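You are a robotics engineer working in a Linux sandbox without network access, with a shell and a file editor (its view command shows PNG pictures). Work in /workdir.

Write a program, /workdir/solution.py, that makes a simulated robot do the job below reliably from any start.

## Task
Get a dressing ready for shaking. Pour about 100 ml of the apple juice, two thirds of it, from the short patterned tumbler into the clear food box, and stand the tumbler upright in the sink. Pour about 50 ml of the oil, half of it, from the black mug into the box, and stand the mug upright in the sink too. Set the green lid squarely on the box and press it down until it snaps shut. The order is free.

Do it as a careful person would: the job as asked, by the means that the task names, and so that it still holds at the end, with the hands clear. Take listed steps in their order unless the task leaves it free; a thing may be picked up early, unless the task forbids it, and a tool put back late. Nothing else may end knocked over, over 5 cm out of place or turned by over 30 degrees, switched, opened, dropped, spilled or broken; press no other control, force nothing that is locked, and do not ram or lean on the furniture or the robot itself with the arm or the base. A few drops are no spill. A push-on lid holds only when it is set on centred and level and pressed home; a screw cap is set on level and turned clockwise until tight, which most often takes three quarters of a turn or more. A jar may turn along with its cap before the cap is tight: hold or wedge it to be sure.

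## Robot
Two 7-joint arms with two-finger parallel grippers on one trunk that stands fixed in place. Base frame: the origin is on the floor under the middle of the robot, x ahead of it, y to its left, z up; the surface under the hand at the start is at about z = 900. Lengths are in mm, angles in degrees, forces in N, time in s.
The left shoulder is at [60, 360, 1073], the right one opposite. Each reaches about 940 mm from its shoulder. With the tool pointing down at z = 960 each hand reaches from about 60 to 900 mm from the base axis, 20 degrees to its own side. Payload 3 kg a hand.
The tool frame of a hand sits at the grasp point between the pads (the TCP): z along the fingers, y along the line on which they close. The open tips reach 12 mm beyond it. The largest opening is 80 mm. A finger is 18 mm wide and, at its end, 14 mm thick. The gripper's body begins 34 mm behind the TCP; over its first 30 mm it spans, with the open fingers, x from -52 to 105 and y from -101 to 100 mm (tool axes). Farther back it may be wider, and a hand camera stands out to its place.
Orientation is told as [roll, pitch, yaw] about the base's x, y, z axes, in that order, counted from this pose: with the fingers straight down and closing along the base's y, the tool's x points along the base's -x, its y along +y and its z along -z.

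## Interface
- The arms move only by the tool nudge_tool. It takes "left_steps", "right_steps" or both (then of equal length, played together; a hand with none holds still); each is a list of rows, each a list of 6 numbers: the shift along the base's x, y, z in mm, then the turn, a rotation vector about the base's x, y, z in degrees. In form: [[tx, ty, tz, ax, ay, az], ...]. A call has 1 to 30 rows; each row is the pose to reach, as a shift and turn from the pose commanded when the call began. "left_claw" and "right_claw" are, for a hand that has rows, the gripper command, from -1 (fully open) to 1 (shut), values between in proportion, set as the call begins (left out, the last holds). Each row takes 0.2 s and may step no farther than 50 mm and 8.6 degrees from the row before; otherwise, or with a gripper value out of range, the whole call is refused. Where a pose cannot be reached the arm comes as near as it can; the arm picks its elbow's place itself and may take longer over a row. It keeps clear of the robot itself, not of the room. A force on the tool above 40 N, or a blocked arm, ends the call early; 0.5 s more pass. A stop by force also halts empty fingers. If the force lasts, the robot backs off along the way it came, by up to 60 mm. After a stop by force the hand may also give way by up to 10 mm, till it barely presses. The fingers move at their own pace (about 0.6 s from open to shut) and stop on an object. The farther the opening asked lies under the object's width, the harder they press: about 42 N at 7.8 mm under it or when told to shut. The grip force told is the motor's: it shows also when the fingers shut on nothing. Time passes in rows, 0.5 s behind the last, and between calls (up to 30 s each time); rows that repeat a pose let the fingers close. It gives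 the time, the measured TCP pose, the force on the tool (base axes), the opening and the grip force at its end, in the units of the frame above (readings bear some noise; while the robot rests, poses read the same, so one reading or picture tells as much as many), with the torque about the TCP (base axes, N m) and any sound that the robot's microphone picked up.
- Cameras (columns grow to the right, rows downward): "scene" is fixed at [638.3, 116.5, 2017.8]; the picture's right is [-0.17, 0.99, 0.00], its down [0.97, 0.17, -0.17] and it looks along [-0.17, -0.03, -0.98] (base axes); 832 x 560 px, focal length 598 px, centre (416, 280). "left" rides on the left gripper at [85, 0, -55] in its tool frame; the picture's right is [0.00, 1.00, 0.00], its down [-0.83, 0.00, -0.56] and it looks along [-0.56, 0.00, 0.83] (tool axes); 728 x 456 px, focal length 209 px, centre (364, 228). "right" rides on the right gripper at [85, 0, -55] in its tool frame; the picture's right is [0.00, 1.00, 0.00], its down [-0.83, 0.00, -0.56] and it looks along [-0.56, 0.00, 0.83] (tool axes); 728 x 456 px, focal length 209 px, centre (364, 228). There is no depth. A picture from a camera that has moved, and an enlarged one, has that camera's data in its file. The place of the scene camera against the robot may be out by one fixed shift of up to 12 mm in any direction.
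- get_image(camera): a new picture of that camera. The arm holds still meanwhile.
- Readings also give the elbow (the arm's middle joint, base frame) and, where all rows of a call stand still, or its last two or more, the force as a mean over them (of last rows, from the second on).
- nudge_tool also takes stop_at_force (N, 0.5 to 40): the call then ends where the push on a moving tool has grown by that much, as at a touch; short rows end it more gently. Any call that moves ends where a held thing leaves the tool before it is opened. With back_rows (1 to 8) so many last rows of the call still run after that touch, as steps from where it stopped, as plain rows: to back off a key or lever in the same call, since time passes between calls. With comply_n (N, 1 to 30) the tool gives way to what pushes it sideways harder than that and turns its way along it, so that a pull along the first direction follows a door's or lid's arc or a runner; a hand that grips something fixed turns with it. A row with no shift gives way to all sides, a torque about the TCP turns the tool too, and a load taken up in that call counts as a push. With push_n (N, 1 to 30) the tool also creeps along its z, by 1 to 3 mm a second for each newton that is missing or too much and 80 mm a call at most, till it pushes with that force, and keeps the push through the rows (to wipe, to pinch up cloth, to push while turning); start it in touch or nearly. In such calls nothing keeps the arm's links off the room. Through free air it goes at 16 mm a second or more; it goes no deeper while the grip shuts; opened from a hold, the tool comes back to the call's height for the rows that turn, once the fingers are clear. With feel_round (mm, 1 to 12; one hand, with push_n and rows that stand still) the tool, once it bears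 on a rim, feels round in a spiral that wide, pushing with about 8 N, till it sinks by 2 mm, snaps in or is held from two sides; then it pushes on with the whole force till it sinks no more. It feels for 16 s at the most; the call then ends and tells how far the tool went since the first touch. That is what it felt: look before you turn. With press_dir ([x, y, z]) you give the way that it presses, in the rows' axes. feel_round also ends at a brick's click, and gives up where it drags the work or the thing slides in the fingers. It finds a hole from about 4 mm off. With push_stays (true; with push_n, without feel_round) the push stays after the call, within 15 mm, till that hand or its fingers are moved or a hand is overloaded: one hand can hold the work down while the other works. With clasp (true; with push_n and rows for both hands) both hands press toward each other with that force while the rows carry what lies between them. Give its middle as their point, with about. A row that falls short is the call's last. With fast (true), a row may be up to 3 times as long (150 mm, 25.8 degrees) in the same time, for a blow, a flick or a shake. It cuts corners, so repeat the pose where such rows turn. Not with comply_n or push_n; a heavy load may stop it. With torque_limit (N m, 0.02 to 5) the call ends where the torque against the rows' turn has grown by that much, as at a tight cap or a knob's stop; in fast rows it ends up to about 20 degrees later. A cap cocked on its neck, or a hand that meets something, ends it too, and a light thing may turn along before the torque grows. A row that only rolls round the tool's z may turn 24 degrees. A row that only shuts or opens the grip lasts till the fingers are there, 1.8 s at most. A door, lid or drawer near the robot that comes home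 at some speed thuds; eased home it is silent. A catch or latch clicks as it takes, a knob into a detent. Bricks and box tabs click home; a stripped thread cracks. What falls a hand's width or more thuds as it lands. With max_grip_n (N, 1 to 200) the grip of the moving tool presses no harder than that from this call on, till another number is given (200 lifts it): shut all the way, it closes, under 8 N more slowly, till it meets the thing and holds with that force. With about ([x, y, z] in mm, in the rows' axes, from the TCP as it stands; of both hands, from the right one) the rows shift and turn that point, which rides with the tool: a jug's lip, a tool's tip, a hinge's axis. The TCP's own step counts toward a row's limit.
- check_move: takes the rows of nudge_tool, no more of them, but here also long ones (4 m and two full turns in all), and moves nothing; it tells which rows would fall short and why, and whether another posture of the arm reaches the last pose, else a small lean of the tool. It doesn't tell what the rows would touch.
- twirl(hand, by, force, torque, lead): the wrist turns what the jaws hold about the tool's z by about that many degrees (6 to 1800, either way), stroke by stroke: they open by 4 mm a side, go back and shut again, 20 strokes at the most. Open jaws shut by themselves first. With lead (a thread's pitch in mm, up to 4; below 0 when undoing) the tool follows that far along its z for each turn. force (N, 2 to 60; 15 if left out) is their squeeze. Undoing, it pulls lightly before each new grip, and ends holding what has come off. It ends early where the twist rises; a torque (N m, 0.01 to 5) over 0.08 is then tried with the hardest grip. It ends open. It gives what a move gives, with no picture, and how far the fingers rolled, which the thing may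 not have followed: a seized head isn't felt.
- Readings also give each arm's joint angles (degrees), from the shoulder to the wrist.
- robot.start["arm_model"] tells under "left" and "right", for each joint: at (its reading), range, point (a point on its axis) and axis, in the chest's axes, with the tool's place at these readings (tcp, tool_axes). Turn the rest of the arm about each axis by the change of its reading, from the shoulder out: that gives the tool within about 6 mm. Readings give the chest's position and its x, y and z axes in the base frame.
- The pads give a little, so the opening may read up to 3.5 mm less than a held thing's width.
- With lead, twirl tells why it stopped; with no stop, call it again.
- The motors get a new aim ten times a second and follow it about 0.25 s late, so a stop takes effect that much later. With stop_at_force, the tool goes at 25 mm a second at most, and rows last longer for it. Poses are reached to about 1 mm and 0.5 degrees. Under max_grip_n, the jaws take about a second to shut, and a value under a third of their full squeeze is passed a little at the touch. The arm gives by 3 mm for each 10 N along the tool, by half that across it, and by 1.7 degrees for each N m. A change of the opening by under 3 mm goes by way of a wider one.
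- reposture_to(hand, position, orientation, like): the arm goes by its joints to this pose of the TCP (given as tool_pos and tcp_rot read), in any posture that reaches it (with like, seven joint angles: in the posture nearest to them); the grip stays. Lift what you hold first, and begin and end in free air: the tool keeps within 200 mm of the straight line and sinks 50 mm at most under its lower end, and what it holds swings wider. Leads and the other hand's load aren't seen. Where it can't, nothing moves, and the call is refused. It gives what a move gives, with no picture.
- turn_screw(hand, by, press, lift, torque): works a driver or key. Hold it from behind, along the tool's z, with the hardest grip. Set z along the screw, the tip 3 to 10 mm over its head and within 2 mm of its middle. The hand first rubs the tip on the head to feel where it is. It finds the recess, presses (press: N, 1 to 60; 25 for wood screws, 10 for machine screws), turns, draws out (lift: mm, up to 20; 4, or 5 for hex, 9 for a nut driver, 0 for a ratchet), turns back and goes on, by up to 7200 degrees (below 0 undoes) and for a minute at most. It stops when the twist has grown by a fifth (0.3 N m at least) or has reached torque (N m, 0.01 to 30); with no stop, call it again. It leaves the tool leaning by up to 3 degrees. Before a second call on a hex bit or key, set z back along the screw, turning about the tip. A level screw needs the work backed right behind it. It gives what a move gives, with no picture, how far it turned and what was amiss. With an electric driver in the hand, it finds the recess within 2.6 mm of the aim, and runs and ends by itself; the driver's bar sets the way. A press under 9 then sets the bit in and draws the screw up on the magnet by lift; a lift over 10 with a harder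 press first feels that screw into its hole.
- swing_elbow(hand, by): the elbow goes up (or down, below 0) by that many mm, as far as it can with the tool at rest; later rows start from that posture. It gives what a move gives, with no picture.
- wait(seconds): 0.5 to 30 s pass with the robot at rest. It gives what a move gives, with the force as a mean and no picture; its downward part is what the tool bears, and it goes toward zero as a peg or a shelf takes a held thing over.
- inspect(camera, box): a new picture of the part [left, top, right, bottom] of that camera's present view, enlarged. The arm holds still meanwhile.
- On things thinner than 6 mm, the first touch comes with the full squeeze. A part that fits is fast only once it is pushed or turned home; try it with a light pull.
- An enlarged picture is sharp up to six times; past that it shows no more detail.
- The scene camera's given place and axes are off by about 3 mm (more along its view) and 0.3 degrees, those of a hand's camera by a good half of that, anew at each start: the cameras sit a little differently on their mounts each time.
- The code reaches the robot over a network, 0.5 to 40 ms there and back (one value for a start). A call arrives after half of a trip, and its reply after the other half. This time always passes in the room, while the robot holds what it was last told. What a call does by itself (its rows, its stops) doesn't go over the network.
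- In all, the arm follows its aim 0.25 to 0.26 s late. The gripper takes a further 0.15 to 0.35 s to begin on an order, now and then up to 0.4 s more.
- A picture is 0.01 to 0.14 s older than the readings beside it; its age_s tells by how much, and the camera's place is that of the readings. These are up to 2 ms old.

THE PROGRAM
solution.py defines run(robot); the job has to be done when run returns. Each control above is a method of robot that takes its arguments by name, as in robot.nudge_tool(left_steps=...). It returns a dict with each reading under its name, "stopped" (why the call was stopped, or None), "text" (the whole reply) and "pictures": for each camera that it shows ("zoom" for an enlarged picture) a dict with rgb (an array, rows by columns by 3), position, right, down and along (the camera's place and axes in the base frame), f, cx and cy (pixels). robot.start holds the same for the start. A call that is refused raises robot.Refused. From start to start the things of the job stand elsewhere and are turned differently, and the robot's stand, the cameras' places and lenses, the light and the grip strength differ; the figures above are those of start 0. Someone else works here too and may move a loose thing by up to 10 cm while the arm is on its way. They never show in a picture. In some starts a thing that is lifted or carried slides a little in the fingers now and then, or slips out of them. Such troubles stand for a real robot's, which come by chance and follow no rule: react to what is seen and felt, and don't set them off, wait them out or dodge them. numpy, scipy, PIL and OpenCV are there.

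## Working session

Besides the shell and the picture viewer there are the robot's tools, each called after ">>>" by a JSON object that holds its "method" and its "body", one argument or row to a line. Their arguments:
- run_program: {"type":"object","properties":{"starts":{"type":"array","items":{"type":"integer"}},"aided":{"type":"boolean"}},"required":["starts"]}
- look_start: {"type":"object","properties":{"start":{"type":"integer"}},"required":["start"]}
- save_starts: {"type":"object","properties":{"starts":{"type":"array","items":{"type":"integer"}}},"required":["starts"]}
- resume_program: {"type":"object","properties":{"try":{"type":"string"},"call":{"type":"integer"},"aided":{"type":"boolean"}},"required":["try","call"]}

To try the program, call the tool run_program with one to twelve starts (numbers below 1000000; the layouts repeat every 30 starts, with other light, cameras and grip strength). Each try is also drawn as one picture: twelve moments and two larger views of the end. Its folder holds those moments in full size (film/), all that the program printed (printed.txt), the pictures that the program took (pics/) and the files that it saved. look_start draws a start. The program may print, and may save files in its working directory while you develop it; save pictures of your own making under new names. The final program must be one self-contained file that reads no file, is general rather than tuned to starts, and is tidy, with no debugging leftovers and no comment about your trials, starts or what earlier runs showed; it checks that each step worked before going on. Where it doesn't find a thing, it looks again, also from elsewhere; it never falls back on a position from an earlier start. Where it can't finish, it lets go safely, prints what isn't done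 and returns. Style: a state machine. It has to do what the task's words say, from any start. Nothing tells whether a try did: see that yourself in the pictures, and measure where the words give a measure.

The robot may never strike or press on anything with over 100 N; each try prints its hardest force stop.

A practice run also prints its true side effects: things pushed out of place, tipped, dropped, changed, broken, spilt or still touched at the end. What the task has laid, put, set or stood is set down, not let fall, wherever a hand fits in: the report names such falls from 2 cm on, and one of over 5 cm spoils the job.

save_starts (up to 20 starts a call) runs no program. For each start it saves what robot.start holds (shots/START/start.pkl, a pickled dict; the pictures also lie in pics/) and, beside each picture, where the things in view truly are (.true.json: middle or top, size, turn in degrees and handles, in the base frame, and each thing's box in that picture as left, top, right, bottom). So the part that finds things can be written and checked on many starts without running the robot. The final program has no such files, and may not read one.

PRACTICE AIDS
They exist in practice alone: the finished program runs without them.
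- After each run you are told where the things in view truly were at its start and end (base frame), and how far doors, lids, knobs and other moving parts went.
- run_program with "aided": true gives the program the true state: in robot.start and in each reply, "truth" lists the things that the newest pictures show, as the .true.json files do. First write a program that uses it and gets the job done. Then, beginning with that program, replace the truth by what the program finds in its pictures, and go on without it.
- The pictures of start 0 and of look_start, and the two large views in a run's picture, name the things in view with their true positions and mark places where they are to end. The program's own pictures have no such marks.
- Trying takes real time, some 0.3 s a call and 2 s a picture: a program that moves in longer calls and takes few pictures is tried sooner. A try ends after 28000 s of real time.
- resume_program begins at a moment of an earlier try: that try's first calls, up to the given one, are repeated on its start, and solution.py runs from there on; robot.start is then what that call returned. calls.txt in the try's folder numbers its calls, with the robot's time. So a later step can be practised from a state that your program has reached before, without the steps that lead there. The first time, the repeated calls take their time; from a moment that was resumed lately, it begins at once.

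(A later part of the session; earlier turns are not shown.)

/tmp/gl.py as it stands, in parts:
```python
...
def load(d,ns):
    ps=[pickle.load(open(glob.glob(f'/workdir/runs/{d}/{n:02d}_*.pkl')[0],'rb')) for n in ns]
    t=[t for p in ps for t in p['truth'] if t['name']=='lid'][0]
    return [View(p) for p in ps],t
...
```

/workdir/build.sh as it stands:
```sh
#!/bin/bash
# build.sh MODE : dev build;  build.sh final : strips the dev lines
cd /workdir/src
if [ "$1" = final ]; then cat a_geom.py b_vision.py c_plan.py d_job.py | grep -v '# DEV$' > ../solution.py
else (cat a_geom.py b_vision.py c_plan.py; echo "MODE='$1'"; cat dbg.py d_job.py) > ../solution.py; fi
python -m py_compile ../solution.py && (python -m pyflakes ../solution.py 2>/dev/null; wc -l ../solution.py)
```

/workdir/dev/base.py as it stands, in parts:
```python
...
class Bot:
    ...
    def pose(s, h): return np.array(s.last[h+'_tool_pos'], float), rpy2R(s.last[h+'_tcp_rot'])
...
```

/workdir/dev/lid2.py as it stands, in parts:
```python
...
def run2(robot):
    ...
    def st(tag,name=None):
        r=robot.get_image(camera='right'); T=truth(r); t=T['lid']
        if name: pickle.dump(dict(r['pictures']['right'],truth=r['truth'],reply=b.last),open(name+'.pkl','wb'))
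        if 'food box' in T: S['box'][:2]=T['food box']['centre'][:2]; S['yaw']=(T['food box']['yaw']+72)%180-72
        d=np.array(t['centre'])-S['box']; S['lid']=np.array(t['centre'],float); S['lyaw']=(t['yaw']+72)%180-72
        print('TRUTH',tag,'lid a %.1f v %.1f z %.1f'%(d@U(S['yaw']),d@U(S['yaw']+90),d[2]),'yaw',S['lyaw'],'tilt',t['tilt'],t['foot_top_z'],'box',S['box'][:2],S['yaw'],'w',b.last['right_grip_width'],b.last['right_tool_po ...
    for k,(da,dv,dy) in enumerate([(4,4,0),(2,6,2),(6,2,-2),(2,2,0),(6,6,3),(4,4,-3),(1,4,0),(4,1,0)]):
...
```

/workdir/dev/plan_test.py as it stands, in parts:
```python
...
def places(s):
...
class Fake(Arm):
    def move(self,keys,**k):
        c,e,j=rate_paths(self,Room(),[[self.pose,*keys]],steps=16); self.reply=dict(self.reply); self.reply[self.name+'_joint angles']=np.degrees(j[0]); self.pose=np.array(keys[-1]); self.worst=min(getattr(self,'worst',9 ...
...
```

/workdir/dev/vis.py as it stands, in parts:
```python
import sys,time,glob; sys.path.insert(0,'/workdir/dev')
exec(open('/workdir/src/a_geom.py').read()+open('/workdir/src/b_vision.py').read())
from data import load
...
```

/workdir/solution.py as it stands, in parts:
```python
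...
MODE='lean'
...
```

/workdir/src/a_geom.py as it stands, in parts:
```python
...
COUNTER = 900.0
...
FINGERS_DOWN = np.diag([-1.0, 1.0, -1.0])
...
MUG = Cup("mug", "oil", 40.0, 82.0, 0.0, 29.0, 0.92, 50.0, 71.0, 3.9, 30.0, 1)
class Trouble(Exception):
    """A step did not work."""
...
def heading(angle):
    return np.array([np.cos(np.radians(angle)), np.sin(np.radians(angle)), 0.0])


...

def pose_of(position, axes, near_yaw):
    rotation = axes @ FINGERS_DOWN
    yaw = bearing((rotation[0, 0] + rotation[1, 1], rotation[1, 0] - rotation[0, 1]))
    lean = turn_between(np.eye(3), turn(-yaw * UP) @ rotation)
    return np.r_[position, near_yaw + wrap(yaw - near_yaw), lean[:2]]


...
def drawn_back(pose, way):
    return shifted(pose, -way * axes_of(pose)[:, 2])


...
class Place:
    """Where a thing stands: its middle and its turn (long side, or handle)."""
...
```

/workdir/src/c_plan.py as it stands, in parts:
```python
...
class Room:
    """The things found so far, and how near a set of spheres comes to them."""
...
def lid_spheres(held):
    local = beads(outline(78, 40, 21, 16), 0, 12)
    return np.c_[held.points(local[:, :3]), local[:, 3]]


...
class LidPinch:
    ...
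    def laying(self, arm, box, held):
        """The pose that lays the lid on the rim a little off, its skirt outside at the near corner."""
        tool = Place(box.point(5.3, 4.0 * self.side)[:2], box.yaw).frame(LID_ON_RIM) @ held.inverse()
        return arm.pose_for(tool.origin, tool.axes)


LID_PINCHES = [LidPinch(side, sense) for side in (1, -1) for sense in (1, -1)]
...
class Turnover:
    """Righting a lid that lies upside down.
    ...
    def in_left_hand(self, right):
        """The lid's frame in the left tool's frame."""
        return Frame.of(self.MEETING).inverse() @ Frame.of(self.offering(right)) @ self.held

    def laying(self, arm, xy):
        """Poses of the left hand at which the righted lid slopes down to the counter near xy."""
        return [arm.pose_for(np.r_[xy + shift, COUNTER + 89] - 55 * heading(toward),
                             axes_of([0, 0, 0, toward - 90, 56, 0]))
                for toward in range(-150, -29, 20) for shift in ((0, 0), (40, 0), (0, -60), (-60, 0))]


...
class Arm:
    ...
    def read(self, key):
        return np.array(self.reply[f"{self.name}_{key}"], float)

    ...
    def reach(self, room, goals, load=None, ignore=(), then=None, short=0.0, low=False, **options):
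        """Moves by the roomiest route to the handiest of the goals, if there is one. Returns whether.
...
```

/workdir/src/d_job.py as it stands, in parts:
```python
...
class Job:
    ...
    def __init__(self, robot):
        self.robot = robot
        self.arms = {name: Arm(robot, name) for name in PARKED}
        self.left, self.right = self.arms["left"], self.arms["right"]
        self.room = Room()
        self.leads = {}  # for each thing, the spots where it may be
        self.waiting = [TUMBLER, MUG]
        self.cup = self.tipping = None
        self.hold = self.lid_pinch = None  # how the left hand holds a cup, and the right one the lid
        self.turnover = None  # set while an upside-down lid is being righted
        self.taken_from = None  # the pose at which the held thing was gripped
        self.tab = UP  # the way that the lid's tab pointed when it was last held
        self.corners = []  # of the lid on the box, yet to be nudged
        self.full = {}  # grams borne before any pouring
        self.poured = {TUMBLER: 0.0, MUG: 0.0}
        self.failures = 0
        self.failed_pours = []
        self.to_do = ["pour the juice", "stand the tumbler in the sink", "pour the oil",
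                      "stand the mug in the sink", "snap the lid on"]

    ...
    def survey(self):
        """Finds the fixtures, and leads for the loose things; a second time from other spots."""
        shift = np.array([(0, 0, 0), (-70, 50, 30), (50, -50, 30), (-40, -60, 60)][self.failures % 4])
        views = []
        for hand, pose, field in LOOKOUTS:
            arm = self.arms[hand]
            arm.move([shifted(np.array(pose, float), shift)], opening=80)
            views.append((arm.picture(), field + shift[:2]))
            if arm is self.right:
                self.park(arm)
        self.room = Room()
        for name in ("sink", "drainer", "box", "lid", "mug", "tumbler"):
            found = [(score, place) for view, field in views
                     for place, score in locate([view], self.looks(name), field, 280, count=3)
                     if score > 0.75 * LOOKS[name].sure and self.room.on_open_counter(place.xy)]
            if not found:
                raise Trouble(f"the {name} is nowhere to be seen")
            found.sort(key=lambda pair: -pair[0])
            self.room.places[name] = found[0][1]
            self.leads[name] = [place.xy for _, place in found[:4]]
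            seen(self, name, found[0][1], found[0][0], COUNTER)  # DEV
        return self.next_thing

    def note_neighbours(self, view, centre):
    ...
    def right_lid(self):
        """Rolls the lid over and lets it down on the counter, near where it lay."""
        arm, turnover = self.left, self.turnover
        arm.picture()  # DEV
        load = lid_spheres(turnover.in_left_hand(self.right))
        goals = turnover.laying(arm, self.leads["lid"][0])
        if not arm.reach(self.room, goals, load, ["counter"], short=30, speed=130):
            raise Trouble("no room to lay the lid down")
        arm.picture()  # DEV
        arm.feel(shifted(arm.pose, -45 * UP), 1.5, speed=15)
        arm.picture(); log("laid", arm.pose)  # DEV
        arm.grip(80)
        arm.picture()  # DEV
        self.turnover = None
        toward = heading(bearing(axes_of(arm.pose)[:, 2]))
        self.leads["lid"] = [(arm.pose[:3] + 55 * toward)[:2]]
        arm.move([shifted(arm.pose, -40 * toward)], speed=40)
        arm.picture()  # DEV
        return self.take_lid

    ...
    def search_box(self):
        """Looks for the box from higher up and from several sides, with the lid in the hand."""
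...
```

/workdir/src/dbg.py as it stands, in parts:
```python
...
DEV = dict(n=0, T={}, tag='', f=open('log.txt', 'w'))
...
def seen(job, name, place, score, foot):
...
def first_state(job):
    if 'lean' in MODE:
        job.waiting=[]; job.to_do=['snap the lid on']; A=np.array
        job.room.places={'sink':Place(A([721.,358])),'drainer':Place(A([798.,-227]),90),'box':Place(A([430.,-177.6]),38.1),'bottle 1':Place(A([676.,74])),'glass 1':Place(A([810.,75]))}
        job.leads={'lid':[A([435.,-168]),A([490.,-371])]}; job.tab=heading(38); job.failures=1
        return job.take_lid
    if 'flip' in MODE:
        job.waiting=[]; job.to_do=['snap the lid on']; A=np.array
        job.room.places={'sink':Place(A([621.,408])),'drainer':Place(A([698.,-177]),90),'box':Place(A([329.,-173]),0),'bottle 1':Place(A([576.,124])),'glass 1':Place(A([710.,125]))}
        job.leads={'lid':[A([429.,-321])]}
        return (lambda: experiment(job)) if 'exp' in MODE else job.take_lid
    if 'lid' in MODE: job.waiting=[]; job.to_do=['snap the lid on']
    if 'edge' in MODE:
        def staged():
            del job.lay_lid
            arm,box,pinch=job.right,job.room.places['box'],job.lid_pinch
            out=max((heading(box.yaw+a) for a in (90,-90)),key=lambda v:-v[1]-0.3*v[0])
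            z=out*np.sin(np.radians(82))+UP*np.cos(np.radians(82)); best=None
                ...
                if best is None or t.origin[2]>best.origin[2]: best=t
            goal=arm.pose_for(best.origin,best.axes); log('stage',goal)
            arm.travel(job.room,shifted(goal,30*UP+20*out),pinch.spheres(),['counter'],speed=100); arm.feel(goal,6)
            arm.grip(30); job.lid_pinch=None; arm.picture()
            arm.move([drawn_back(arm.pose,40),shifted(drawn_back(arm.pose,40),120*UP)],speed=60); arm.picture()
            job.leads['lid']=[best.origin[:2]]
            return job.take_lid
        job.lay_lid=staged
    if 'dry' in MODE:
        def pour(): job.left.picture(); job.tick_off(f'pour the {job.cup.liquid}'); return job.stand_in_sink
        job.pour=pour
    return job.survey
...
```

```bash
cd /workdir; cut -c1-200 runs/045_start33/log.txt | grep -v "^lidplan" | head -70
```

```text
== take_lid 464.2
travel [ 487.9 -137.5 1089.2   30.    -0.    20. ] [125.7 120.5 115.4 115.4] [35.5 36.9 49.3 61.4] 1099.7
travel [ 535.4 -191.8 1089.2   30.    -0.    20. ] [115.4 115.4 115.4 116.5] [61.4 61.6 63.6 64.4] 1089.25
   seen 2 lid [ 482.5 -221.8] 45.96 score 45.16 934.9 err (array([ 1.5,  1.2, -0. ]), 45)
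travel [ 432.  -172.9 1028.   -43.8    0.     0. ] [116.5  84.7  54.   54. ] [64.4 44.6 27.7 27.7] 1089.25
   moved food box [ 427. -178.  930.] -> [ 431. -183.  930.] 38.0 tilt 0
== recover_lid 479.5
== take_lid 484.5
travel [ 585.9 -300.7 1089.2  -30.    -0.    20. ] [131.4 132.6 112.6 112.6] [41.  42.2 54.1 63. ] 1100.0
   seen 5 lid [ 507.2 -242.2] 42.02 score 2.33 908.56 err (array([ 1.2, -0.2,  0. ]), 3)
travel [ 533.3 -276.6  989.3   42.1    4.    -2.7] [112.6 108.3  88.4  66.4] [63.  53.  38.7 36.3] 1089.25
again [ 0.3  2.6 -2.7]
lid touch -0.09
lid width 10.7 LidPinch(side=-1, sense=1)
== lay_lid 499.5
travel [ 407.7 -108.7 1046.    38.1    0.     0. ] [-1.8 38.  44.9 60.3] [35.4 32.6 31.2 31.4] 1025.0
  NOTE t 503.2 [] stopped in row 13 (right hand): the held thing left the tool; the commanded pose is now th [ 408.4 -107.9 1048.7]
   moved food box [ 431. -183.  930.] -> [ 428. -182.  930.] 40.0 tilt 0
== recover_lid 503.2
== take_lid 507.9
travel [ 461.3  -77.4 1089.2   30.    -0.    20. ] [125.9 120.6 115.7 115.7] [37.  38.4 51.  63.1] 1100.0
travel [ 392.3  -22.5 1089.2   30.    -0.    20. ] [115.7 115.9 123.1 139. ] [63.1 60.7 59.  59. ] 1089.25
   seen 10 lid [340.1 -52.7] 49.24 score 176.87 903.14 err (array([2.1, 2.3, 0.2]), 180)
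turnplan [ -2.5  -4.2  -2.4  -2.9 -18.4 -18.8 -19.1 -26.1] Turnover(pinch=LidPinch(side=1, sense=-1), end=1, passed=False) [83.3 13.9 27.9 63.9] [30.1 23.9 24.3 26.9] [[ 307.9  -24.2  913.3  229.4    
 [ 307.9  -24.2 1025.   229.4    4.    -3.1]
 [ 440.5 -333.7 1057.8   45.    16.4  -11.5]]
travel [310.  -21.7 973.2 229.4   4.   -3.1] [139.   92.2  83.3  58.8] [59.  37.8 30.6 27. ] 1089.25
again [-4.6 -3.8  1.8]
lid touch 5.0
lid width 2.2 Turnover(pinch=LidPinch(side=1, sense=-1), end=1, passed=False)
== pass_lid 528.1
travel [ 440.5 -333.7 1057.8   45.    16.4  -11.5] [ 35.1  46.5  54.  102.6] [25.7 28.4 27.  27. ] 1025.0
travel [ 420.2 -174.5 1105.5   10.   -70.     0. ] [90.5 63.5 14.5 14.5] [49.8 36.5 33.6 33.6] 1218.8
corner width 15.9 [0.4 2.7 0.5]
travel [ 330. -640. 1280.    0.    0.    0.] [151.1 168.3 235.9 238. ] [31.6 31.6 40.2 57.7] 1102.79
== right_lid 551.4
travel [ 340.1    2.3  989.  -180.    56.     0. ] [ 7.  26.5 -4.   1.7] [31.3 36.2 27.  -9.7] 1215.0
== recover_turnover 551.4
== right_lid 553.0
travel [ 340.1    2.3  989.  -180.    56.     0. ] [ 7.5 26.9 -3.6  1.7] [32.9 36.1 27.1 -9.7] 1215.0
== recover_turnover 553.0
== right_lid 554.5
travel [ 340.1    2.3  989.  -180.    56.     0. ] [ 7.5 26.9 -3.6  1.7] [32.9 36.1 27.1 -9.7] 1215.0
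== recover_turnover 554.5
== right_lid 556.0
travel [ 340.1    2.3  989.  -180.    56.     0. ] [ 7.5 26.9 -3.6  1.7] [32.9 36.1 27.1 -9.7] 1215.0
== recover_turnover 556.0
travel [ 450.  430. 1220.    0.    0.    0.] [14.7 30.5 72.1 93.9] [29.7 33.9 37.8 49.4] 1110.0
== recover_lid 568.2
== finish 572.3
travel [ 330. -640. 1280.    0.    0.    0.] [242.  239.4 237.3 237.3] [63.5 62.  57.7 57.7] 1325.0
```

View /workdir/runs/045_start33/film.png

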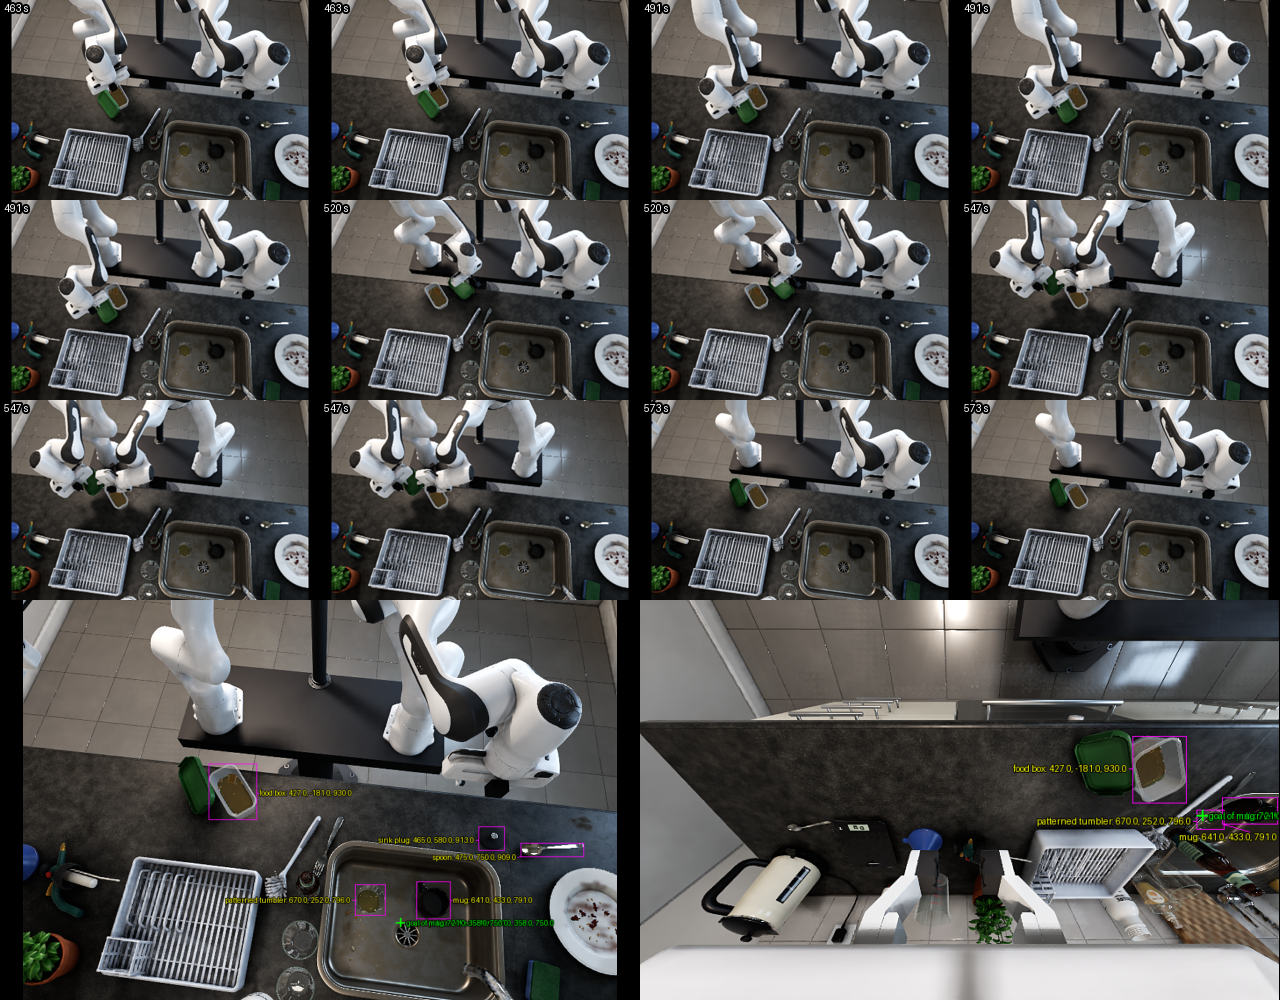

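```bash
cd /workdir; python - <<'E'
p='src/d_job.py'; s=open(p).read()
s=s.replace('''        self.turnover = None  # set while''','''        self.lid_spot = None  # where the survey found the lid
        self.turnover = None  # set while''')
s=s.replace('''            seen(self, name, found[0][1], found[0][0], COUNTER)  # DEV
        return self.next_thing''','''            seen(self, name, found[0][1], found[0][0], COUNTER)  # DEV
        self.lid_spot = self.leads["lid"][0]
        return self.next_thing''')
s=s.replace('''near where it lay."""''','''near where it first lay."""''')
s=s.replace('''turnover.laying(arm, self.leads["lid"][0])''','''turnover.laying(arm, self.lid_spot)''')
open(p,'w').write(s)
p='src/dbg.py'; s=open(p).read()
s=s.replace("job.tab=heading(38)","job.lid_spot=A([490.,-371]); job.tab=heading(38)").replace("job.leads={'lid':[A([429.,-321])]}","job.leads={'lid':[A([429.,-321])]}; job.lid_spot=A([390.,-321])")
open(p,'w').write(s)
E
cat > /tmp/tp.py <<'E'
import os,sys; os.environ['SHOW']='none'
text=open('/workdir/dev/plan_test.py').read().split("if __name__")[0]
exec(text)
OUT=[]
def log(*a):
    if a[0] in('turnplan','travel'): OUT.append(a)
for s in range(30):
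    P=places(s); P['tumbler']=Place(P['sink'].xy+(-60,-100)); P['mug']=Place(P['sink'].xy+(-60,80))
    rob=types.SimpleNamespace(start=pickle.load(open(f'/workdir/shots/{s}/start.pkl','rb')))
    R=Fake(rob,'right'); L=Fake(rob,'left'); room=Room(); room.places=P; home=P.pop('lid').xy
    res=[]
    for t in (Turnover(LID_PINCHES[0],1),Turnover(LID_PINCHES[1],-1)):
        L=Fake(rob,'left'); L.move([np.array((450,430,1220,0,0,0.))])
        ok=L.reach(room,[drawn_back(t.MEETING,60)]); c=OUT[-1][2][1:].min(); L.move([t.MEETING])
        ok2=L.reach(room,t.laying(L,home),lid_spheres(t.in_left_hand(R)),['counter'],short=30); v=OUT[-1]
        res.append(f"{ok} {c:.0f} | {ok2} c {v[2][1:].min():.0f} e {v[3][1:].min():.0f} {(v[1][:2]+55*heading(v[1][3]+90)[:2]-home).round()} {v[1][3]:.0f}")
    print(s,home,*res,sep='   ')
E
time python /tmp/tp.py
```

```text
0   [ 490. -321.]   True 66 | True c 16 e 31 [0. 0.] -120   True 66 | True c 16 e 31 [0. 0.] -120
1   [ 390. -321.]   True 65 | True c 16 e 37 [40.  0.] -120   True 65 | True c 16 e 37 [40.  0.] -120
2   [ 490. -271.]   True 126 | True c 16 e 39 [0. 0.] -120   True 126 | True c 16 e 39 [0. 0.] -120
3   [ 490. -371.]   True 71 | True c 16 e 27 [-60.   0.] -120   True 71 | True c 16 e 27 [-60.   0.] -120
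4   [ 390. -271.]   True 94 | True c 16 e 38 [  0. -60.] -120   True 94 | True c 16 e 38 [  0. -60.] -120
5   [ 490. -271.]   True 67 | True c 16 e 39 [0. 0.] -120   True 67 | True c 16 e 39 [0. 0.] -120
6   [ 490. -371.]   True 70 | True c 16 e 27 [-60.   0.] -120   True 70 | True c 16 e 27 [-60.   0.] -120
7   [ 440. -271.]   True 65 | True c 16 e 40 [40.  0.] -120   True 65 | True c 16 e 40 [40.  0.] -120
8   [ 390. -321.]   True 65 | True c 16 e 37 [40.  0.] -120   True 65 | True c 16 e 37 [40.  0.] -120
9   [ 390. -371.]   True 65 | True c 16 e 27 [40.  0.] -120   True 65 | True c 16 e 27 [40.  0.] -120
10   [ 390. -371.]   True 66 | True c 16 e 27 [40.  0.] -120   True 66 | True c 16 e 27 [40.  0.] -120
11   [ 440. -271.]   True 65 | True c 16 e 40 [40.  0.] -120   True 65 | True c 16 e 40 [40.  0.] -120
12   [ 440. -271.]   True 65 | True c 16 e 40 [40.  0.] -120   True 65 | True c 16 e 40 [40.  0.] -120
13   [ 490. -371.]   True 83 | True c 16 e 27 [-60.   0.] -120   True 83 | True c 16 e 27 [-60.   0.] -120
14   [ 390. -321.]   True 72 | True c 16 e 26 [40. -0.] -200   True 72 | True c 16 e 26 [40. -0.] -200
15   [ 440. -321.]   True 69 | True c 16 e 32 [40.  0.] -120   True 69 | True c 16 e 32 [40.  0.] -120
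16   [ 440. -271.]   True 65 | True c 16 e 40 [40.  0.] -120   True 65 | True c 16 e 40 [40.  0.] -120
17   [ 440. -271.]   True 66 | True c 16 e 40 [40.  0.] -120   True 66 | True c 16 e 40 [40.  0.] -120
18   [ 440. -321.]   True 65 | True c 16 e 32 [40.  0.] -120   True 65 | True c 16 e 32 [40.  0.] -120
19   [ 390. -321.]   True 65 | True c 16 e 37 [40.  0.] -120   True 65 | True c 16 e 37 [40.  0.] -120
20   [ 490. -271.]   True 65 | True c 16 e 39 [0. 0.] -120   True 65 | True c 16 e 39 [0. 0.] -120
21   [ 490. -271.]   True 75 | True c 16 e 39 [0. 0.] -120   True 75 | True c 16 e 39 [0. 0.] -120
22   [ 440. -271.]   True 65 | True c 16 e 40 [40.  0.] -120   True 65 | True c 16 e 40 [40.  0.] -120
23   [ 440. -371.]   True 67 | True c 16 e 26 [0. 0.] -120   True 67 | True c 16 e 26 [0. 0.] -120
24   [ 440. -321.]   True 65 | True c 16 e 32 [40.  0.] -120   True 65 | True c 16 e 32 [40.  0.] -120
25   [ 490. -371.]   True 79 | True c 16 e 28 [-60.   0.] -120   True 79 | True c 16 e 28 [-60.   0.] -120
26   [ 390. -371.]   True 72 | True c 16 e 27 [40.  0.] -120   True 72 | True c 16 e 27 [40.  0.] -120
27   [ 490. -371.]   True 65 | True c 16 e 27 [-60.   0.] -120   True 65 | True c 16 e 27 [-60.   0.] -120
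28   [ 540. -321.]   True 102 | True c 16 e 32 [-60.   0.] -120   True 102 | True c 16 e 32 [-60.   0.] -120
29   [ 390. -371.]   True 68 | True c 16 e 28 [40.  0.] -120   True 68 | True c 16 e 28 [40.  0.] -120
real	0m42.264s
user	0m41.115s
sys	0m0.268s
```

```bash
cd /workdir; python - <<'E'
p='src/dbg.py'; s=open(p).read()
s=s.replace("    if 'dry' in MODE:","""    if 'moved' in MODE:
        rng=np.random.default_rng(int(job.left.pose[0]*10))
        def once(name,what):
            orig=getattr(job,name); done=set()
            def f():
                if job.cup not in done:
                    done.add(job.cup); n=what or job.cup.name; d=95*heading(rng.uniform(0,360))[:2]; log('CORRUPT',n,d)
                    if n=='box': job.room.places[n]=Place(job.room.places[n].xy+d,job.room.places[n].yaw+rng.uniform(-30,30))
                    else: job.leads[n]=[job.leads[n][0]+d]
                return orig()
            f.__name__=name; setattr(job,name,f)
        once('take_cup',None); once('aim','box'); once('take_lid','lid'); once('lay_lid','box')
    if 'giveup' in MODE:
        def broken(): raise Trouble('staged')
        job.waiting=[MUG]; job.to_do=['stand the mug in the sink','snap the lid on']
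        job.stand_in_sink=job.lay_lid=broken
    if 'dry' in MODE:""")
open(p,'w').write(s)
E
./build.sh dry_moved
```

```text
1633 ../solution.py
```

>>> {"method": "run_program", "body": {
  "starts": [2,5,12,22],
  "aided": true
}}

```text
start 2: the program ran to its end; ended at 191 s after 96 calls; force stops 0; side effects: none; picture: runs/046_start2/film.png
truly, at the start (base frame, mm): patterned tumbler middle [752.0, 109.0, 946.0], turned -78.0 degrees; food box middle [582.0, -79.0, 930.0], turned 86.0 degrees; sink bowl top [721.0, 458.0, 750.0], turned -90.0 degrees; mug middle [377.0, 363.0, 941.0], turned 124.0 degrees; table fork middle [549.0, 212.0, 907.0], turned -17.0 degrees; beer bottle middle [676.0, 174.0, 1004.0], turned -90.0 degrees; lid middle [490.0, -271.0, 913.0], turned -90.0 degrees; dish brush middle [589.0, 125.0, 922.0], turned -24.0 degrees; dish drainer middle [798.0, -127.0, 950.0], turned -90.0 degrees; sink plug middle [465.0, 680.0, 913.0], turned -90.0 degrees; tall glass middle [810.0, 175.0, 964.0], turned -82.0 degrees
truly, at the end (base frame, mm): patterned tumbler middle [640.0, 392.0, 796.0], turned 89.0 degrees; food box middle [583.0, -82.0, 930.0], turned 85.0 degrees; sink bowl top [721.0, 458.0, 750.0], turned -90.0 degrees; mug middle [636.0, 536.0, 791.0], turned 109.0 degrees; table fork middle [549.0, 212.0, 907.0], turned -17.0 degrees; sink plug middle [465.0, 680.0, 913.0], turned -90.0 degrees; beer bottle middle [676.0, 174.0, 1004.0], turned -90.0 degrees
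truly, parts that move: soap pump slides from 0 (shut) to 11 (open) mm: -0 at the start, -0 to -0 on the way, -0 at the end; relief valve slides from 0 (shut) to 8 (open) mm: -0 at the start, -0 to -0 on the way, -0 at the end; sprayer plunger slides from 0 (shut) to 85 (open) mm: 0 at the start, 0 to 0 on the way, 0 at the end
search_box: the box was hidden
All done.

start 5: the program ran to its end; ended at 336 s after 229 calls; force stops 0; side effects: food box/cap on the floor; food box/cap was dropped, not set down; picture: runs/046_start5/film.png
truly, at the start (base frame, mm): patterned tumbler middle [752.0, 109.0, 946.0], turned -78.0 degrees; food box middle [505.0, -72.0, 930.0], turned -150.0 degrees; sink bowl top [721.0, 458.0, 750.0], turned -90.0 degrees; mug middle [464.0, 457.0, 941.0], turned -150.0 degrees; beer bottle middle [676.0, 174.0, 1004.0], turned -90.0 degrees; table fork middle [549.0, 212.0, 907.0], turned -17.0 degrees; dish brush middle [589.0, 125.0, 922.0], turned -24.0 degrees; lid middle [490.0, -271.0, 913.0], turned -90.0 degrees; tall glass middle [810.0, 175.0, 964.0], turned -82.0 degrees
truly, at the end (base frame, mm): patterned tumbler middle [637.0, 391.0, 796.0], turned 54.0 degrees; food box middle [505.0, -72.0, 930.0], turned -150.0 degrees; sink bowl top [721.0, 458.0, 750.0], turned -90.0 degrees; mug middle [663.0, 557.0, 791.0], turned 65.0 degrees; table fork middle [549.0, 212.0, 907.0], turned -17.0 degrees; sink plug middle [465.0, 680.0, 913.0], turned -90.0 degrees; beer bottle middle [676.0, 174.0, 1004.0], turned -90.0 degrees
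truly, parts that move: soap pump slides from 0 (shut) to 11 (open) mm: -0 at the start, -0 to -0 on the way, -0 at the end; tap lever turns from 0 (shut) to 40 (open) degrees: 0 at the start, 0 to 0 on the way, 0 at the end; relief valve slides from 0 (shut) to 8 (open) mm: -0 at the start, -0 to -0 on the way, -0 at the end; sprayer plunger slides from 0 (shut) to 85 (open) mm: 0 at the start, 0 to 0 on the way, 0 at the end; thumb lever turns from 0 (shut) to 14 (open) degrees: -0 at the start, -0 to -0 on the way, -0 at the end
search_box: the right hand stopped on its way: stopped in row 19 (right hand): the held thing left the tool; the commanded pose is now the measured one
take_lid: the lid is nowhere to be seen
take_lid: the lid is nowhere to be seen
take_lid: the lid is nowhere to be seen
take_lid: the lid is nowhere to be seen
take_lid: the lid is nowhere to be seen
take_lid: the lid is nowhere to be seen
Not done: snap the lid on

start 12: the program ran to its end; ended at 241 s after 129 calls; force stops 0; side effects: none; picture: runs/046_start12/film.png
truly, at the start (base frame, mm): patterned tumbler middle [702.0, 109.0, 946.0], turned -78.0 degrees; food box middle [441.0, -91.0, 930.0], turned -148.0 degrees; sink bowl top [671.0, 458.0, 750.0], turned -90.0 degrees; mug middle [411.0, 399.0, 941.0], turned -14.0 degrees; lid middle [440.0, -271.0, 913.0], turned -90.0 degrees; beer bottle middle [626.0, 174.0, 1004.0], turned -90.0 degrees; table fork middle [499.0, 212.0, 907.0], turned -17.0 degrees; mixer tap spout middle [879.0, 578.0, 1170.0], turned to 24.0 degrees (shut 0.0, open 60.0); dish brush middle [539.0, 125.0, 922.0], turned -24.0 degrees; dish drainer middle [748.0, -127.0, 950.0], turned -90.0 degrees; tall glass middle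 [760.0, 175.0, 964.0], turned -82.0 degrees
truly, at the end (base frame, mm): patterned tumbler middle [596.0, 397.0, 796.0], turned -48.0 degrees; food box middle [435.0, -90.0, 930.0], turned -147.0 degrees; sink bowl top [671.0, 458.0, 750.0], turned -90.0 degrees; mug middle [616.0, 547.0, 791.0], turned -109.0 degrees; table fork middle [499.0, 212.0, 907.0], turned -17.0 degrees; beer bottle middle [626.0, 174.0, 1004.0], turned -90.0 degrees; sink plug middle [415.0, 680.0, 913.0], turned -90.0 degrees
truly, parts that move: mixer tap spout turns from 0 (shut) to 60 (open) degrees: 24 at the start, 24 to 24 on the way, 24 at the end; relief valve slides from 0 (shut) to 8 (open) mm: -0 at the start, -0 to -0 on the way, -0 at the end; soap pump slides from 0 (shut) to 11 (open) mm: -0 at the start, -0 to -0 on the way, -0 at the end; tap lever turns from 0 (shut) to 40 (open) degrees: 0 at the start, 0 to 0 on the way, 0 at the end; sprayer plunger slides from 0 (shut) to 85 (open) mm: 0 at the start, 0 to 0 on the way, 0 at the end
lay_lid: the right hand stopped on its way: stopped in row 8 (right hand): the held thing left the tool; the commanded pose is now the measured one
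lay_lid: the right hand stopped on its way: stopped in row 15 (right hand): the held thing left the tool; the commanded pose is now the measured one
search_box: the box was hidden
All done.

start 22: the program ran to its end; ended at 176 s after 94 calls; force stops 0; side effects: none; picture: runs/046_start22/film.png
truly, at the start (base frame, mm): patterned tumbler middle [702.0, 109.0, 946.0], turned -78.0 degrees; food box middle [452.0, -86.0, 930.0], turned 155.0 degrees; sink bowl top [671.0, 458.0, 750.0], turned -90.0 degrees; mug middle [405.0, 454.0, 941.0], turned -162.0 degrees; beer bottle middle [626.0, 174.0, 1004.0], turned -90.0 degrees; table fork middle [499.0, 212.0, 907.0], turned -17.0 degrees; mixer tap spout middle [879.0, 578.0, 1170.0], turned to 24.0 degrees (shut 0.0, open 60.0); tall glass middle [760.0, 175.0, 964.0], turned -82.0 degrees; dish brush middle [539.0, 125.0, 922.0], turned -24.0 degrees; lid middle [440.0, -271.0, 913.0], turned -90.0 degrees; sink plug middle [415.0, 680.0, 913.0], turned -90.0 degrees; soap pump middle [918.0, 227.0, 1056.0], slid to -0.0 (shut 0.0, open 11.0); chequered chopping board middle [977.0, 391.0, 1072.0], turned -90.0 degrees
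truly, at the end (base frame, mm): patterned tumbler middle [597.0, 392.0, 796.0], turned -62.0 degrees; food box middle [454.0, -90.0, 930.0], turned 156.0 degrees; sink bowl top [671.0, 458.0, 750.0], turned -90.0 degrees; mug middle [609.0, 555.0, 791.0], turned 75.0 degrees; table fork middle [499.0, 212.0, 907.0], turned -17.0 degrees; beer bottle middle [626.0, 174.0, 1004.0], turned -90.0 degrees; sink plug middle [415.0, 680.0, 913.0], turned -90.0 degrees
truly, parts that move: mixer tap spout turns from 0 (shut) to 60 (open) degrees: 24 at the start, 24 to 24 on the way, 24 at the end; soap pump slides from 0 (shut) to 11 (open) mm: -0 at the start, -0 to -0 on the way, -0 at the end; relief valve slides from 0 (shut) to 8 (open) mm: -0 at the start, -0 to -0 on the way, -0 at the end; sprayer plunger slides from 0 (shut) to 85 (open) mm: 0 at the start, 0 to 0 on the way, 0 at the end; tap lever turns from 0 (shut) to 40 (open) degrees: 0 at the start, 0 to 0 on the way, 0 at the end
search_box: the box was hidden
All done.
```

```bash
cd /workdir; for s in 5 12; do echo "## $s"; cut -c1-190 runs/046_start$s/log.txt | sed -n '/== take_lid/,$p' | grep -v "^lidplan" | head -36; done; cat > /tmp/inh.py <<'E'
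import pickle,glob,numpy as np
exec(open('/workdir/src/a_geom.py').read())
for f in sorted(glob.glob('runs/0[234][0-9]_start*/*_lay_lid.pkl')+glob.glob('runs/04*/*search_box.pkl')):
    if int(f[5:8])<28: continue
    p=pickle.load(open(f,'rb')); r=p['reply']
    if 'right_tool_pos' not in r or not 7<r['right_grip_width']<16: continue
    if np.linalg.norm(np.array(p['position'])-r['right_tool_pos'])>150: continue
    l=[x for x in p['truth'] if x['name']=='lid']
    if not l: continue
    ax=Rotation.from_euler("xyz", r["right_tcp_rot"], degrees=True).as_matrix() @ FINGERS_DOWN
    d=(np.array(l[0]['centre'])-r['right_tool_pos'])@ax
    print(f[5:].replace('start',''),d.round(1),l[0]['tilt'],r['right_grip_width'],r['right_grip_force'])
E
python /tmp/inh.py
```

```text
## 5
== take_lid 112.2
CORRUPT lid [-4.7 94.9]
travel [ 450.  430. 1220.    0.    0.    0.] [ 34.5  48.  162.2 176.7] [57.5 55.2 48.3 48.3] 1025.0
travel [ 548.9 -172.5 1089.2    0.     0.    20. ] [321.3 247.7 124.7 124.7] [58.6 47.7 48.9 61.6] 1280.0
travel [ 551.4 -272.7 1089.2    0.     0.    20. ] [124.7 126.8 136.5 136.5] [61.8 62.1 63.7 64.6] 1089.25
   seen 22 lid [ 490.5 -273. ] 90.13 score 4.86 913.67 err (array([ 0.5, -2. ,  0.1]), 3)
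travel [ 447.5 -276.7  989.3  -90.     4.     2.7] [136.5 136.7 110.6  74.9] [64.6 39.3 20.2 18.1] 1089.25
again [-1.6  1.3  0.5]
lid touch -0.15
lid width 10.6 LidPinch(side=1, sense=-1)
== lay_lid 136.1
CORRUPT box [-29.   90.5]
travel [ 480.7   95.  1046.    17.1    0.     0. ] [35.1 47.1 47.3 60.3] [16.7 22.4 42.5 60. ] 1025.0
   seen 24 box [503.9 -70.5] 29.4 score 0.31 900.0 err [-1.1  1.5 -0.6]
   seen 24 box [515.5 -27.4] 124.8 score 0.15 900.0 err [ 10.5  44.6 -85.2]
== search_box 140.6
travel [ 472.9  -49.7 1156.   197.1    0.     0. ] [ 60.3  62.6 117.2 167.2] [59.5 60.  46.9 46.9] 1046.0
  NOTE t 145.3 ['heard: thud'] stopped in row 19 (right hand): the held thing left the tool; the commanded pose is now th [ 473.9   -5.8 1121.8]
== recover_lid 145.3
  NOTE t 147.1 ['heard: thud'] None [ 474.2   -5.  1121.6]
== take_lid 149.7
travel [ 421.    24.7 1089.2  150.     0.    20. ] [185.6 152.1 113.8 113.8] [61.3 57.1 50.  50. ] 1166.8
   seen 27 lid [554.9  82.6] 160.0 score 0.03 900.0 err (array([315.9, 141.6,  11. ]), 139)
   seen 27 lid [591.2  29.9] 92.5 score 0.02 900.0 err (array([352.2,  88.9, -56.5]), 139)
travel [ 460.  -220.1 1089.2  120.     0.    20. ] [113.9 115.4 131.8 176.4] [50.  38.8 32.4 32.4] 1089.25
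   seen 28 lid [ 599.5 -233.1] 89.0 score 0.04 900.0 err (array([ 360.5, -174.1,  -60. ]), 139)
   seen 28 lid [ 561.4 -257.8] 159.0 score 0.02 900.0 err (array([ 322.4, -198.8,   10. ]), 139)
travel [ 353.4   47.1 1089.2  120.     0.    20. ] [176.4 121.4  75.6  75.6] [32.4 32.9 41.6 55.5] 1089.25
   seen 29 lid [ 498.5 -109.7] 31.0 score 0.02 900.0 err (array([259.5, -50.7,  62. ]), 139)
   seen 29 lid [422.   11.8] 175.0 score 0.02 900.0 err (array([183. ,  70.8,  26. ]), 139)
travel [ 400.5 -212.  1089.2   90.     0.    20. ] [ 75.8  77.3 112.7 168.7] [55.5 41.  32.3 32.3] 1089.25
   seen 30 lid [ 394.3 -156.7] 90.0 score 0.02 900.0 err (array([155.3, -97.7, -59. ]), 139)
   seen 30 lid [ 385.4 -251.3] 90.0 score 0.02 900.0 err (array([ 146.4, -192.3,  -59. ]), 139)
travel [ 443.4  177.1 1089.2  120.     0.    20. ] [167.3 115.4 115.4 147.1] [32.3 34.5 37.7 37.7] 1089.25
   seen 31 lid [555.2  79. ] 164.5 score 0.04 900.0 err (array([316.2, 138. ,  15.5]), 139)
   seen 31 lid [561.4 198.3] 155.5 score 0.05 900.0 err (array([322.4, 257.3,   6.5]), 139)
## 12
== take_lid 121.3
CORRUPT lid [-69.   65.3]
travel [ 450.  430. 1220.    0.    0.    0.] [ 51.8  66.1 167.3 202.5] [63.  51.4 48.1 48.2] 1025.0
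travel [ 432.1 -203.3 1089.2    0.     0.    20. ] [303.  250.4 118.5 118.5] [58.3 40.2 39.2 45.1] 1280.0
travel [ 502.4 -269.6 1089.2    0.     0.    20. ] [118.5 119.9 137.1 137.1] [45.1 45.6 50.1 54.8] 1089.25
   seen 22 lid [ 441.6 -270. ] 90.3 score 4.06 910.34 err (array([1.6, 1. , 0.3]), 3)
travel [ 484.6 -273.4  989.3   90.4    4.    -2.7] [137.1 110.5  79.2  46.2] [54.8 41.  32.8 30.3] 1089.25
again [-2.2  2.3 -3.7]
lid touch 0.04
lid width 11.1 LidPinch(side=-1, sense=1)
== lay_lid 142.8
CORRUPT box [-25.7  91.4]
travel [ 430.5  -70.5 1046.   212.8    0.     0. ] [27.9 81.9 60.3 60.3] [29.1 33.1 34.5 35.2] 1025.0
  NOTE t 145.0 ['heard: thud'] stopped in row 8 (right hand): the held thing left the tool; the commanded pose is now the [ 476.1 -241.3 1027.6]
== recover_lid 145.0
== take_lid 149.7
travel [ 445.6 -188.4 1089.2  120.     0.    20. ] [148.7 149.6 157.4 165.4] [40.  36.6 33.5 33.5] 1100.0
travel [ 396.4 -209.  1089.2  120.     0.    20. ] [149.4 149.4 149.4 149.4] [33.5 29.3 25.3 25.3] 1089.25
   seen 27 lid [ 426.1 -261.2] 110.28 score 3.55 910.42 err (array([0.1, 0.8, 0.3]), 3)
travel [ 467.6 -249.7  989.3  110.4    4.    -2.7] [166.2 141.   87.8  58.5] [25.3 25.6 28.1 28.9] 1089.25
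again [-1.1  1.3 -4.2]
lid touch -0.06
lid width 10.8 LidPinch(side=-1, sense=1)
== lay_lid 165.0
travel [ 430.5  -70.5 1046.   212.8    0.     0. ] [35.3 81.3 60.3 60.3] [27.6 31.7 34.1 35.6] 1025.0
  NOTE t 168.6 [] stopped in row 15 (right hand): the held thing left the tool; the commanded pose is now th [ 441.1 -124.2 1041. ]
== recover_lid 168.6
== take_lid 173.2
travel [ 388.2  -93.7 1089.2  150.     0.    20. ] [137.  124.7 115.9 115.9] [41.  32.8 29.7 29.7] 1100.0
travel [ 379.9 -132.8 1089.2  120.     0.    20. ] [115.9 116.1 118.1 121.3] [29.7 29.8 30.6 31.4] 1089.25
   seen 32 lid [ 410.5 -184.8] -177.99 score 38.78 932.18 err (array([-0.5,  1.2,  0. ]), 40)
travel [ 411.  -199.3 1018.9    2.    34.8    0. ] [121.5 127.4 136.7  94.9] [31.4 34.  20.1 17.1] 1089.25
again [3.4 1.1 3.6]
lid touch 4.13
lid width 11.1 LidPinch(side=-1, sense=-1)
== lay_lid 192.5
028_6/17_lay_lid.pkl [-1.  42.1 18.6] 2 10.9 38.6
028_7/17_lay_lid.pkl [-1.6 42.5 17.3] 2 11.0 27.9
028_8/17_lay_lid.pkl [-2.1 43.1 17.3] 1 10.4 41.7
028_9/22_lay_lid.pkl [ -2.8 -42.2  18.1] 3 11.4 22.7
029_10/17_lay_lid.pkl [-1.2 42.7 17.3] 2 10.9 25.5
029_11/17_lay_lid.pkl [-3.  42.7 17. ] 1 10.9 25.1
029_12/17_lay_lid.pkl [-0.5 42.8 18.1] 2 10.8 33.1
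029_13/17_lay_lid.pkl [-1.3 42.4 17.6] 1 11.1 23.8
029_15/17_lay_lid.pkl [ 1.8 42.9 17.6] 1 11.2 24.1
029_17/24_lay_lid.pkl [ 2.5 42.3 17.2] 1 10.7 29.0
029_18/17_lay_lid.pkl [ -2.5 -42.4  17.9] 1 10.8 39.2
030_19/21_lay_lid.pkl [-3.  42.9 16.8] 1 10.8 30.0
030_20/17_lay_lid.pkl [ 2.9 43.  17.8] 2 10.7 44.3
030_21/17_lay_lid.pkl [  0.6 -42.9  18.3] 2 11.2 30.7
030_22/21_lay_lid.pkl [-1.9 43.2 17.4] 0 10.9 38.8
030_23/17_lay_lid.pkl [ -3.1 -42.8  22.4] 3 11.0 27.1
030_24/17_lay_lid.pkl [-1.2 42.9 17.1] 1 10.6 39.9
030_25/17_lay_lid.pkl [-0.5 42.8 17.9] 1 10.6 32.1
030_26/17_lay_lid.pkl [ -2.4 -42.   19.5] 4 11.0 25.2
030_4/17_lay_lid.pkl [ 0.  42.8 18. ] 1 10.7 36.6
035_14/15_lay_lid.pkl [ -3.8 -42.1  20.1] 4 10.7 25.0
036_27/19_lay_lid.pkl [ -3.3 -43.   18.7] 2 10.8 37.5
036_28/19_lay_lid.pkl [-0.6 42.5 17.8] 2 11.2 33.5
036_29/19_lay_lid.pkl [  0.1 -43.2  17.3] 1 10.7 36.0
036_30/19_lay_lid.pkl [ -1.8 -42.4  17.4] 1 10.8 30.0
036_31/19_lay_lid.pkl [ 1.4 42.5 18.2] 3 11.1 33.5
036_33/19_lay_lid.pkl [  0.7 -42.9  16.8] 1 10.6 33.0
036_35/19_lay_lid.pkl [ -0.5 -42.7  16.9] 1 10.9 30.3
036_41/24_lay_lid.pkl [ 0.3 42.8 18.1] 3 11.0 28.9
036_43/19_lay_lid.pkl [ -1.2 -42.4  17.7] 2 10.9 31.9
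036_44/19_lay_lid.pkl [ -1.2 -42.9  17.3] 1 11.0 24.2
036_49/19_lay_lid.pkl [ 0.4 42.8 18.5] 2 10.7 36.3
036_52/19_lay_lid.pkl [ 0.8 43.2 17.2] 1 10.9 21.5
038_0/06_lay_lid.pkl [-1.6 43.1 16.8] 0 10.6 42.5
038_1/06_lay_lid.pkl [-0.8 43.  18.5] 3 11.1 40.9
038_11/06_lay_lid.pkl [ -1.6 -42.6  17.7] 1 11.0 24.8
038_19/06_lay_lid.pkl [ 0.7 43.1 17.7] 1 10.8 30.1
039_14/24_lay_lid.pkl [ -0.3 -42.9  17.6] 1 10.8 25.0
040_33/03_lay_lid.pkl [  1.4 -42.3  18.9] 4 10.9 33.3
041_33/04_lay_lid.pkl [  2.7 -42.7  16.7] 0 10.6 33.5
041_33/13_lay_lid.pkl [  1.8 -43.1  17.4] 2 10.7 33.3
041_33/19_lay_lid.pkl [  2.8 -42.3  16.6] 1 10.7 33.5
042_0/13_lay_lid.pkl [ 0.  42.6 17.2] 1 10.6 42.1
042_28/08_lay_lid.pkl [-0.4 42.5 17.2] 1 10.7 33.6
043_24/08_lay_lid.pkl [-0.1 42.2 17.8] 3 10.7 39.8
043_27/08_lay_lid.pkl [ -2.6 -42.4  17.8] 1 10.7 37.8
043_3/11_lay_lid.pkl [-0.3 42.9 16.5] 2 10.8 36.1
046_12/34_lay_lid.pkl [ -0.8 -42.6  19.9] 4 11.1 32.9
046_12/35_search_box.pkl [ -1.  -42.2  19.7] 4 11.1 33.2
046_12/37_search_box.pkl [ -0.7 -40.8  19.7] 4 11.1 33.2
046_12/38_lay_lid.pkl [ -1.  -42.5  19.3] 4 11.1 33.1
046_2/23_lay_lid.pkl [ -2.6 -42.6  17.9] 3 11.1 31.9
046_2/24_search_box.pkl [ -2.7 -43.3  18.1] 2 11.0 32.3
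046_2/25_search_box.pkl [ -2.8 -42.4  18. ] 3 11.0 31.4
046_2/26_search_box.pkl [ -2.6 -43.   17.9] 3 11.0 32.1
046_2/28_search_box.pkl [ -2.6 -43.   17.9] 3 11.0 32.1
046_2/29_lay_lid.pkl [ -2.6 -42.9  18.1] 3 11.1 31.9
046_22/24_lay_lid.pkl [-0.5 43.2 18.3] 2 10.9 38.5
046_22/25_search_box.pkl [-1.  42.7 18.2] 2 11.0 39.1
046_22/27_search_box.pkl [-1.  42.7 18.2] 2 11.0 39.1
046_22/28_lay_lid.pkl [-0.6 42.8 18.2] 2 10.9 39.6
046_5/24_lay_lid.pkl [ 2.6 43.2 17. ] 1 10.8 39.2
```

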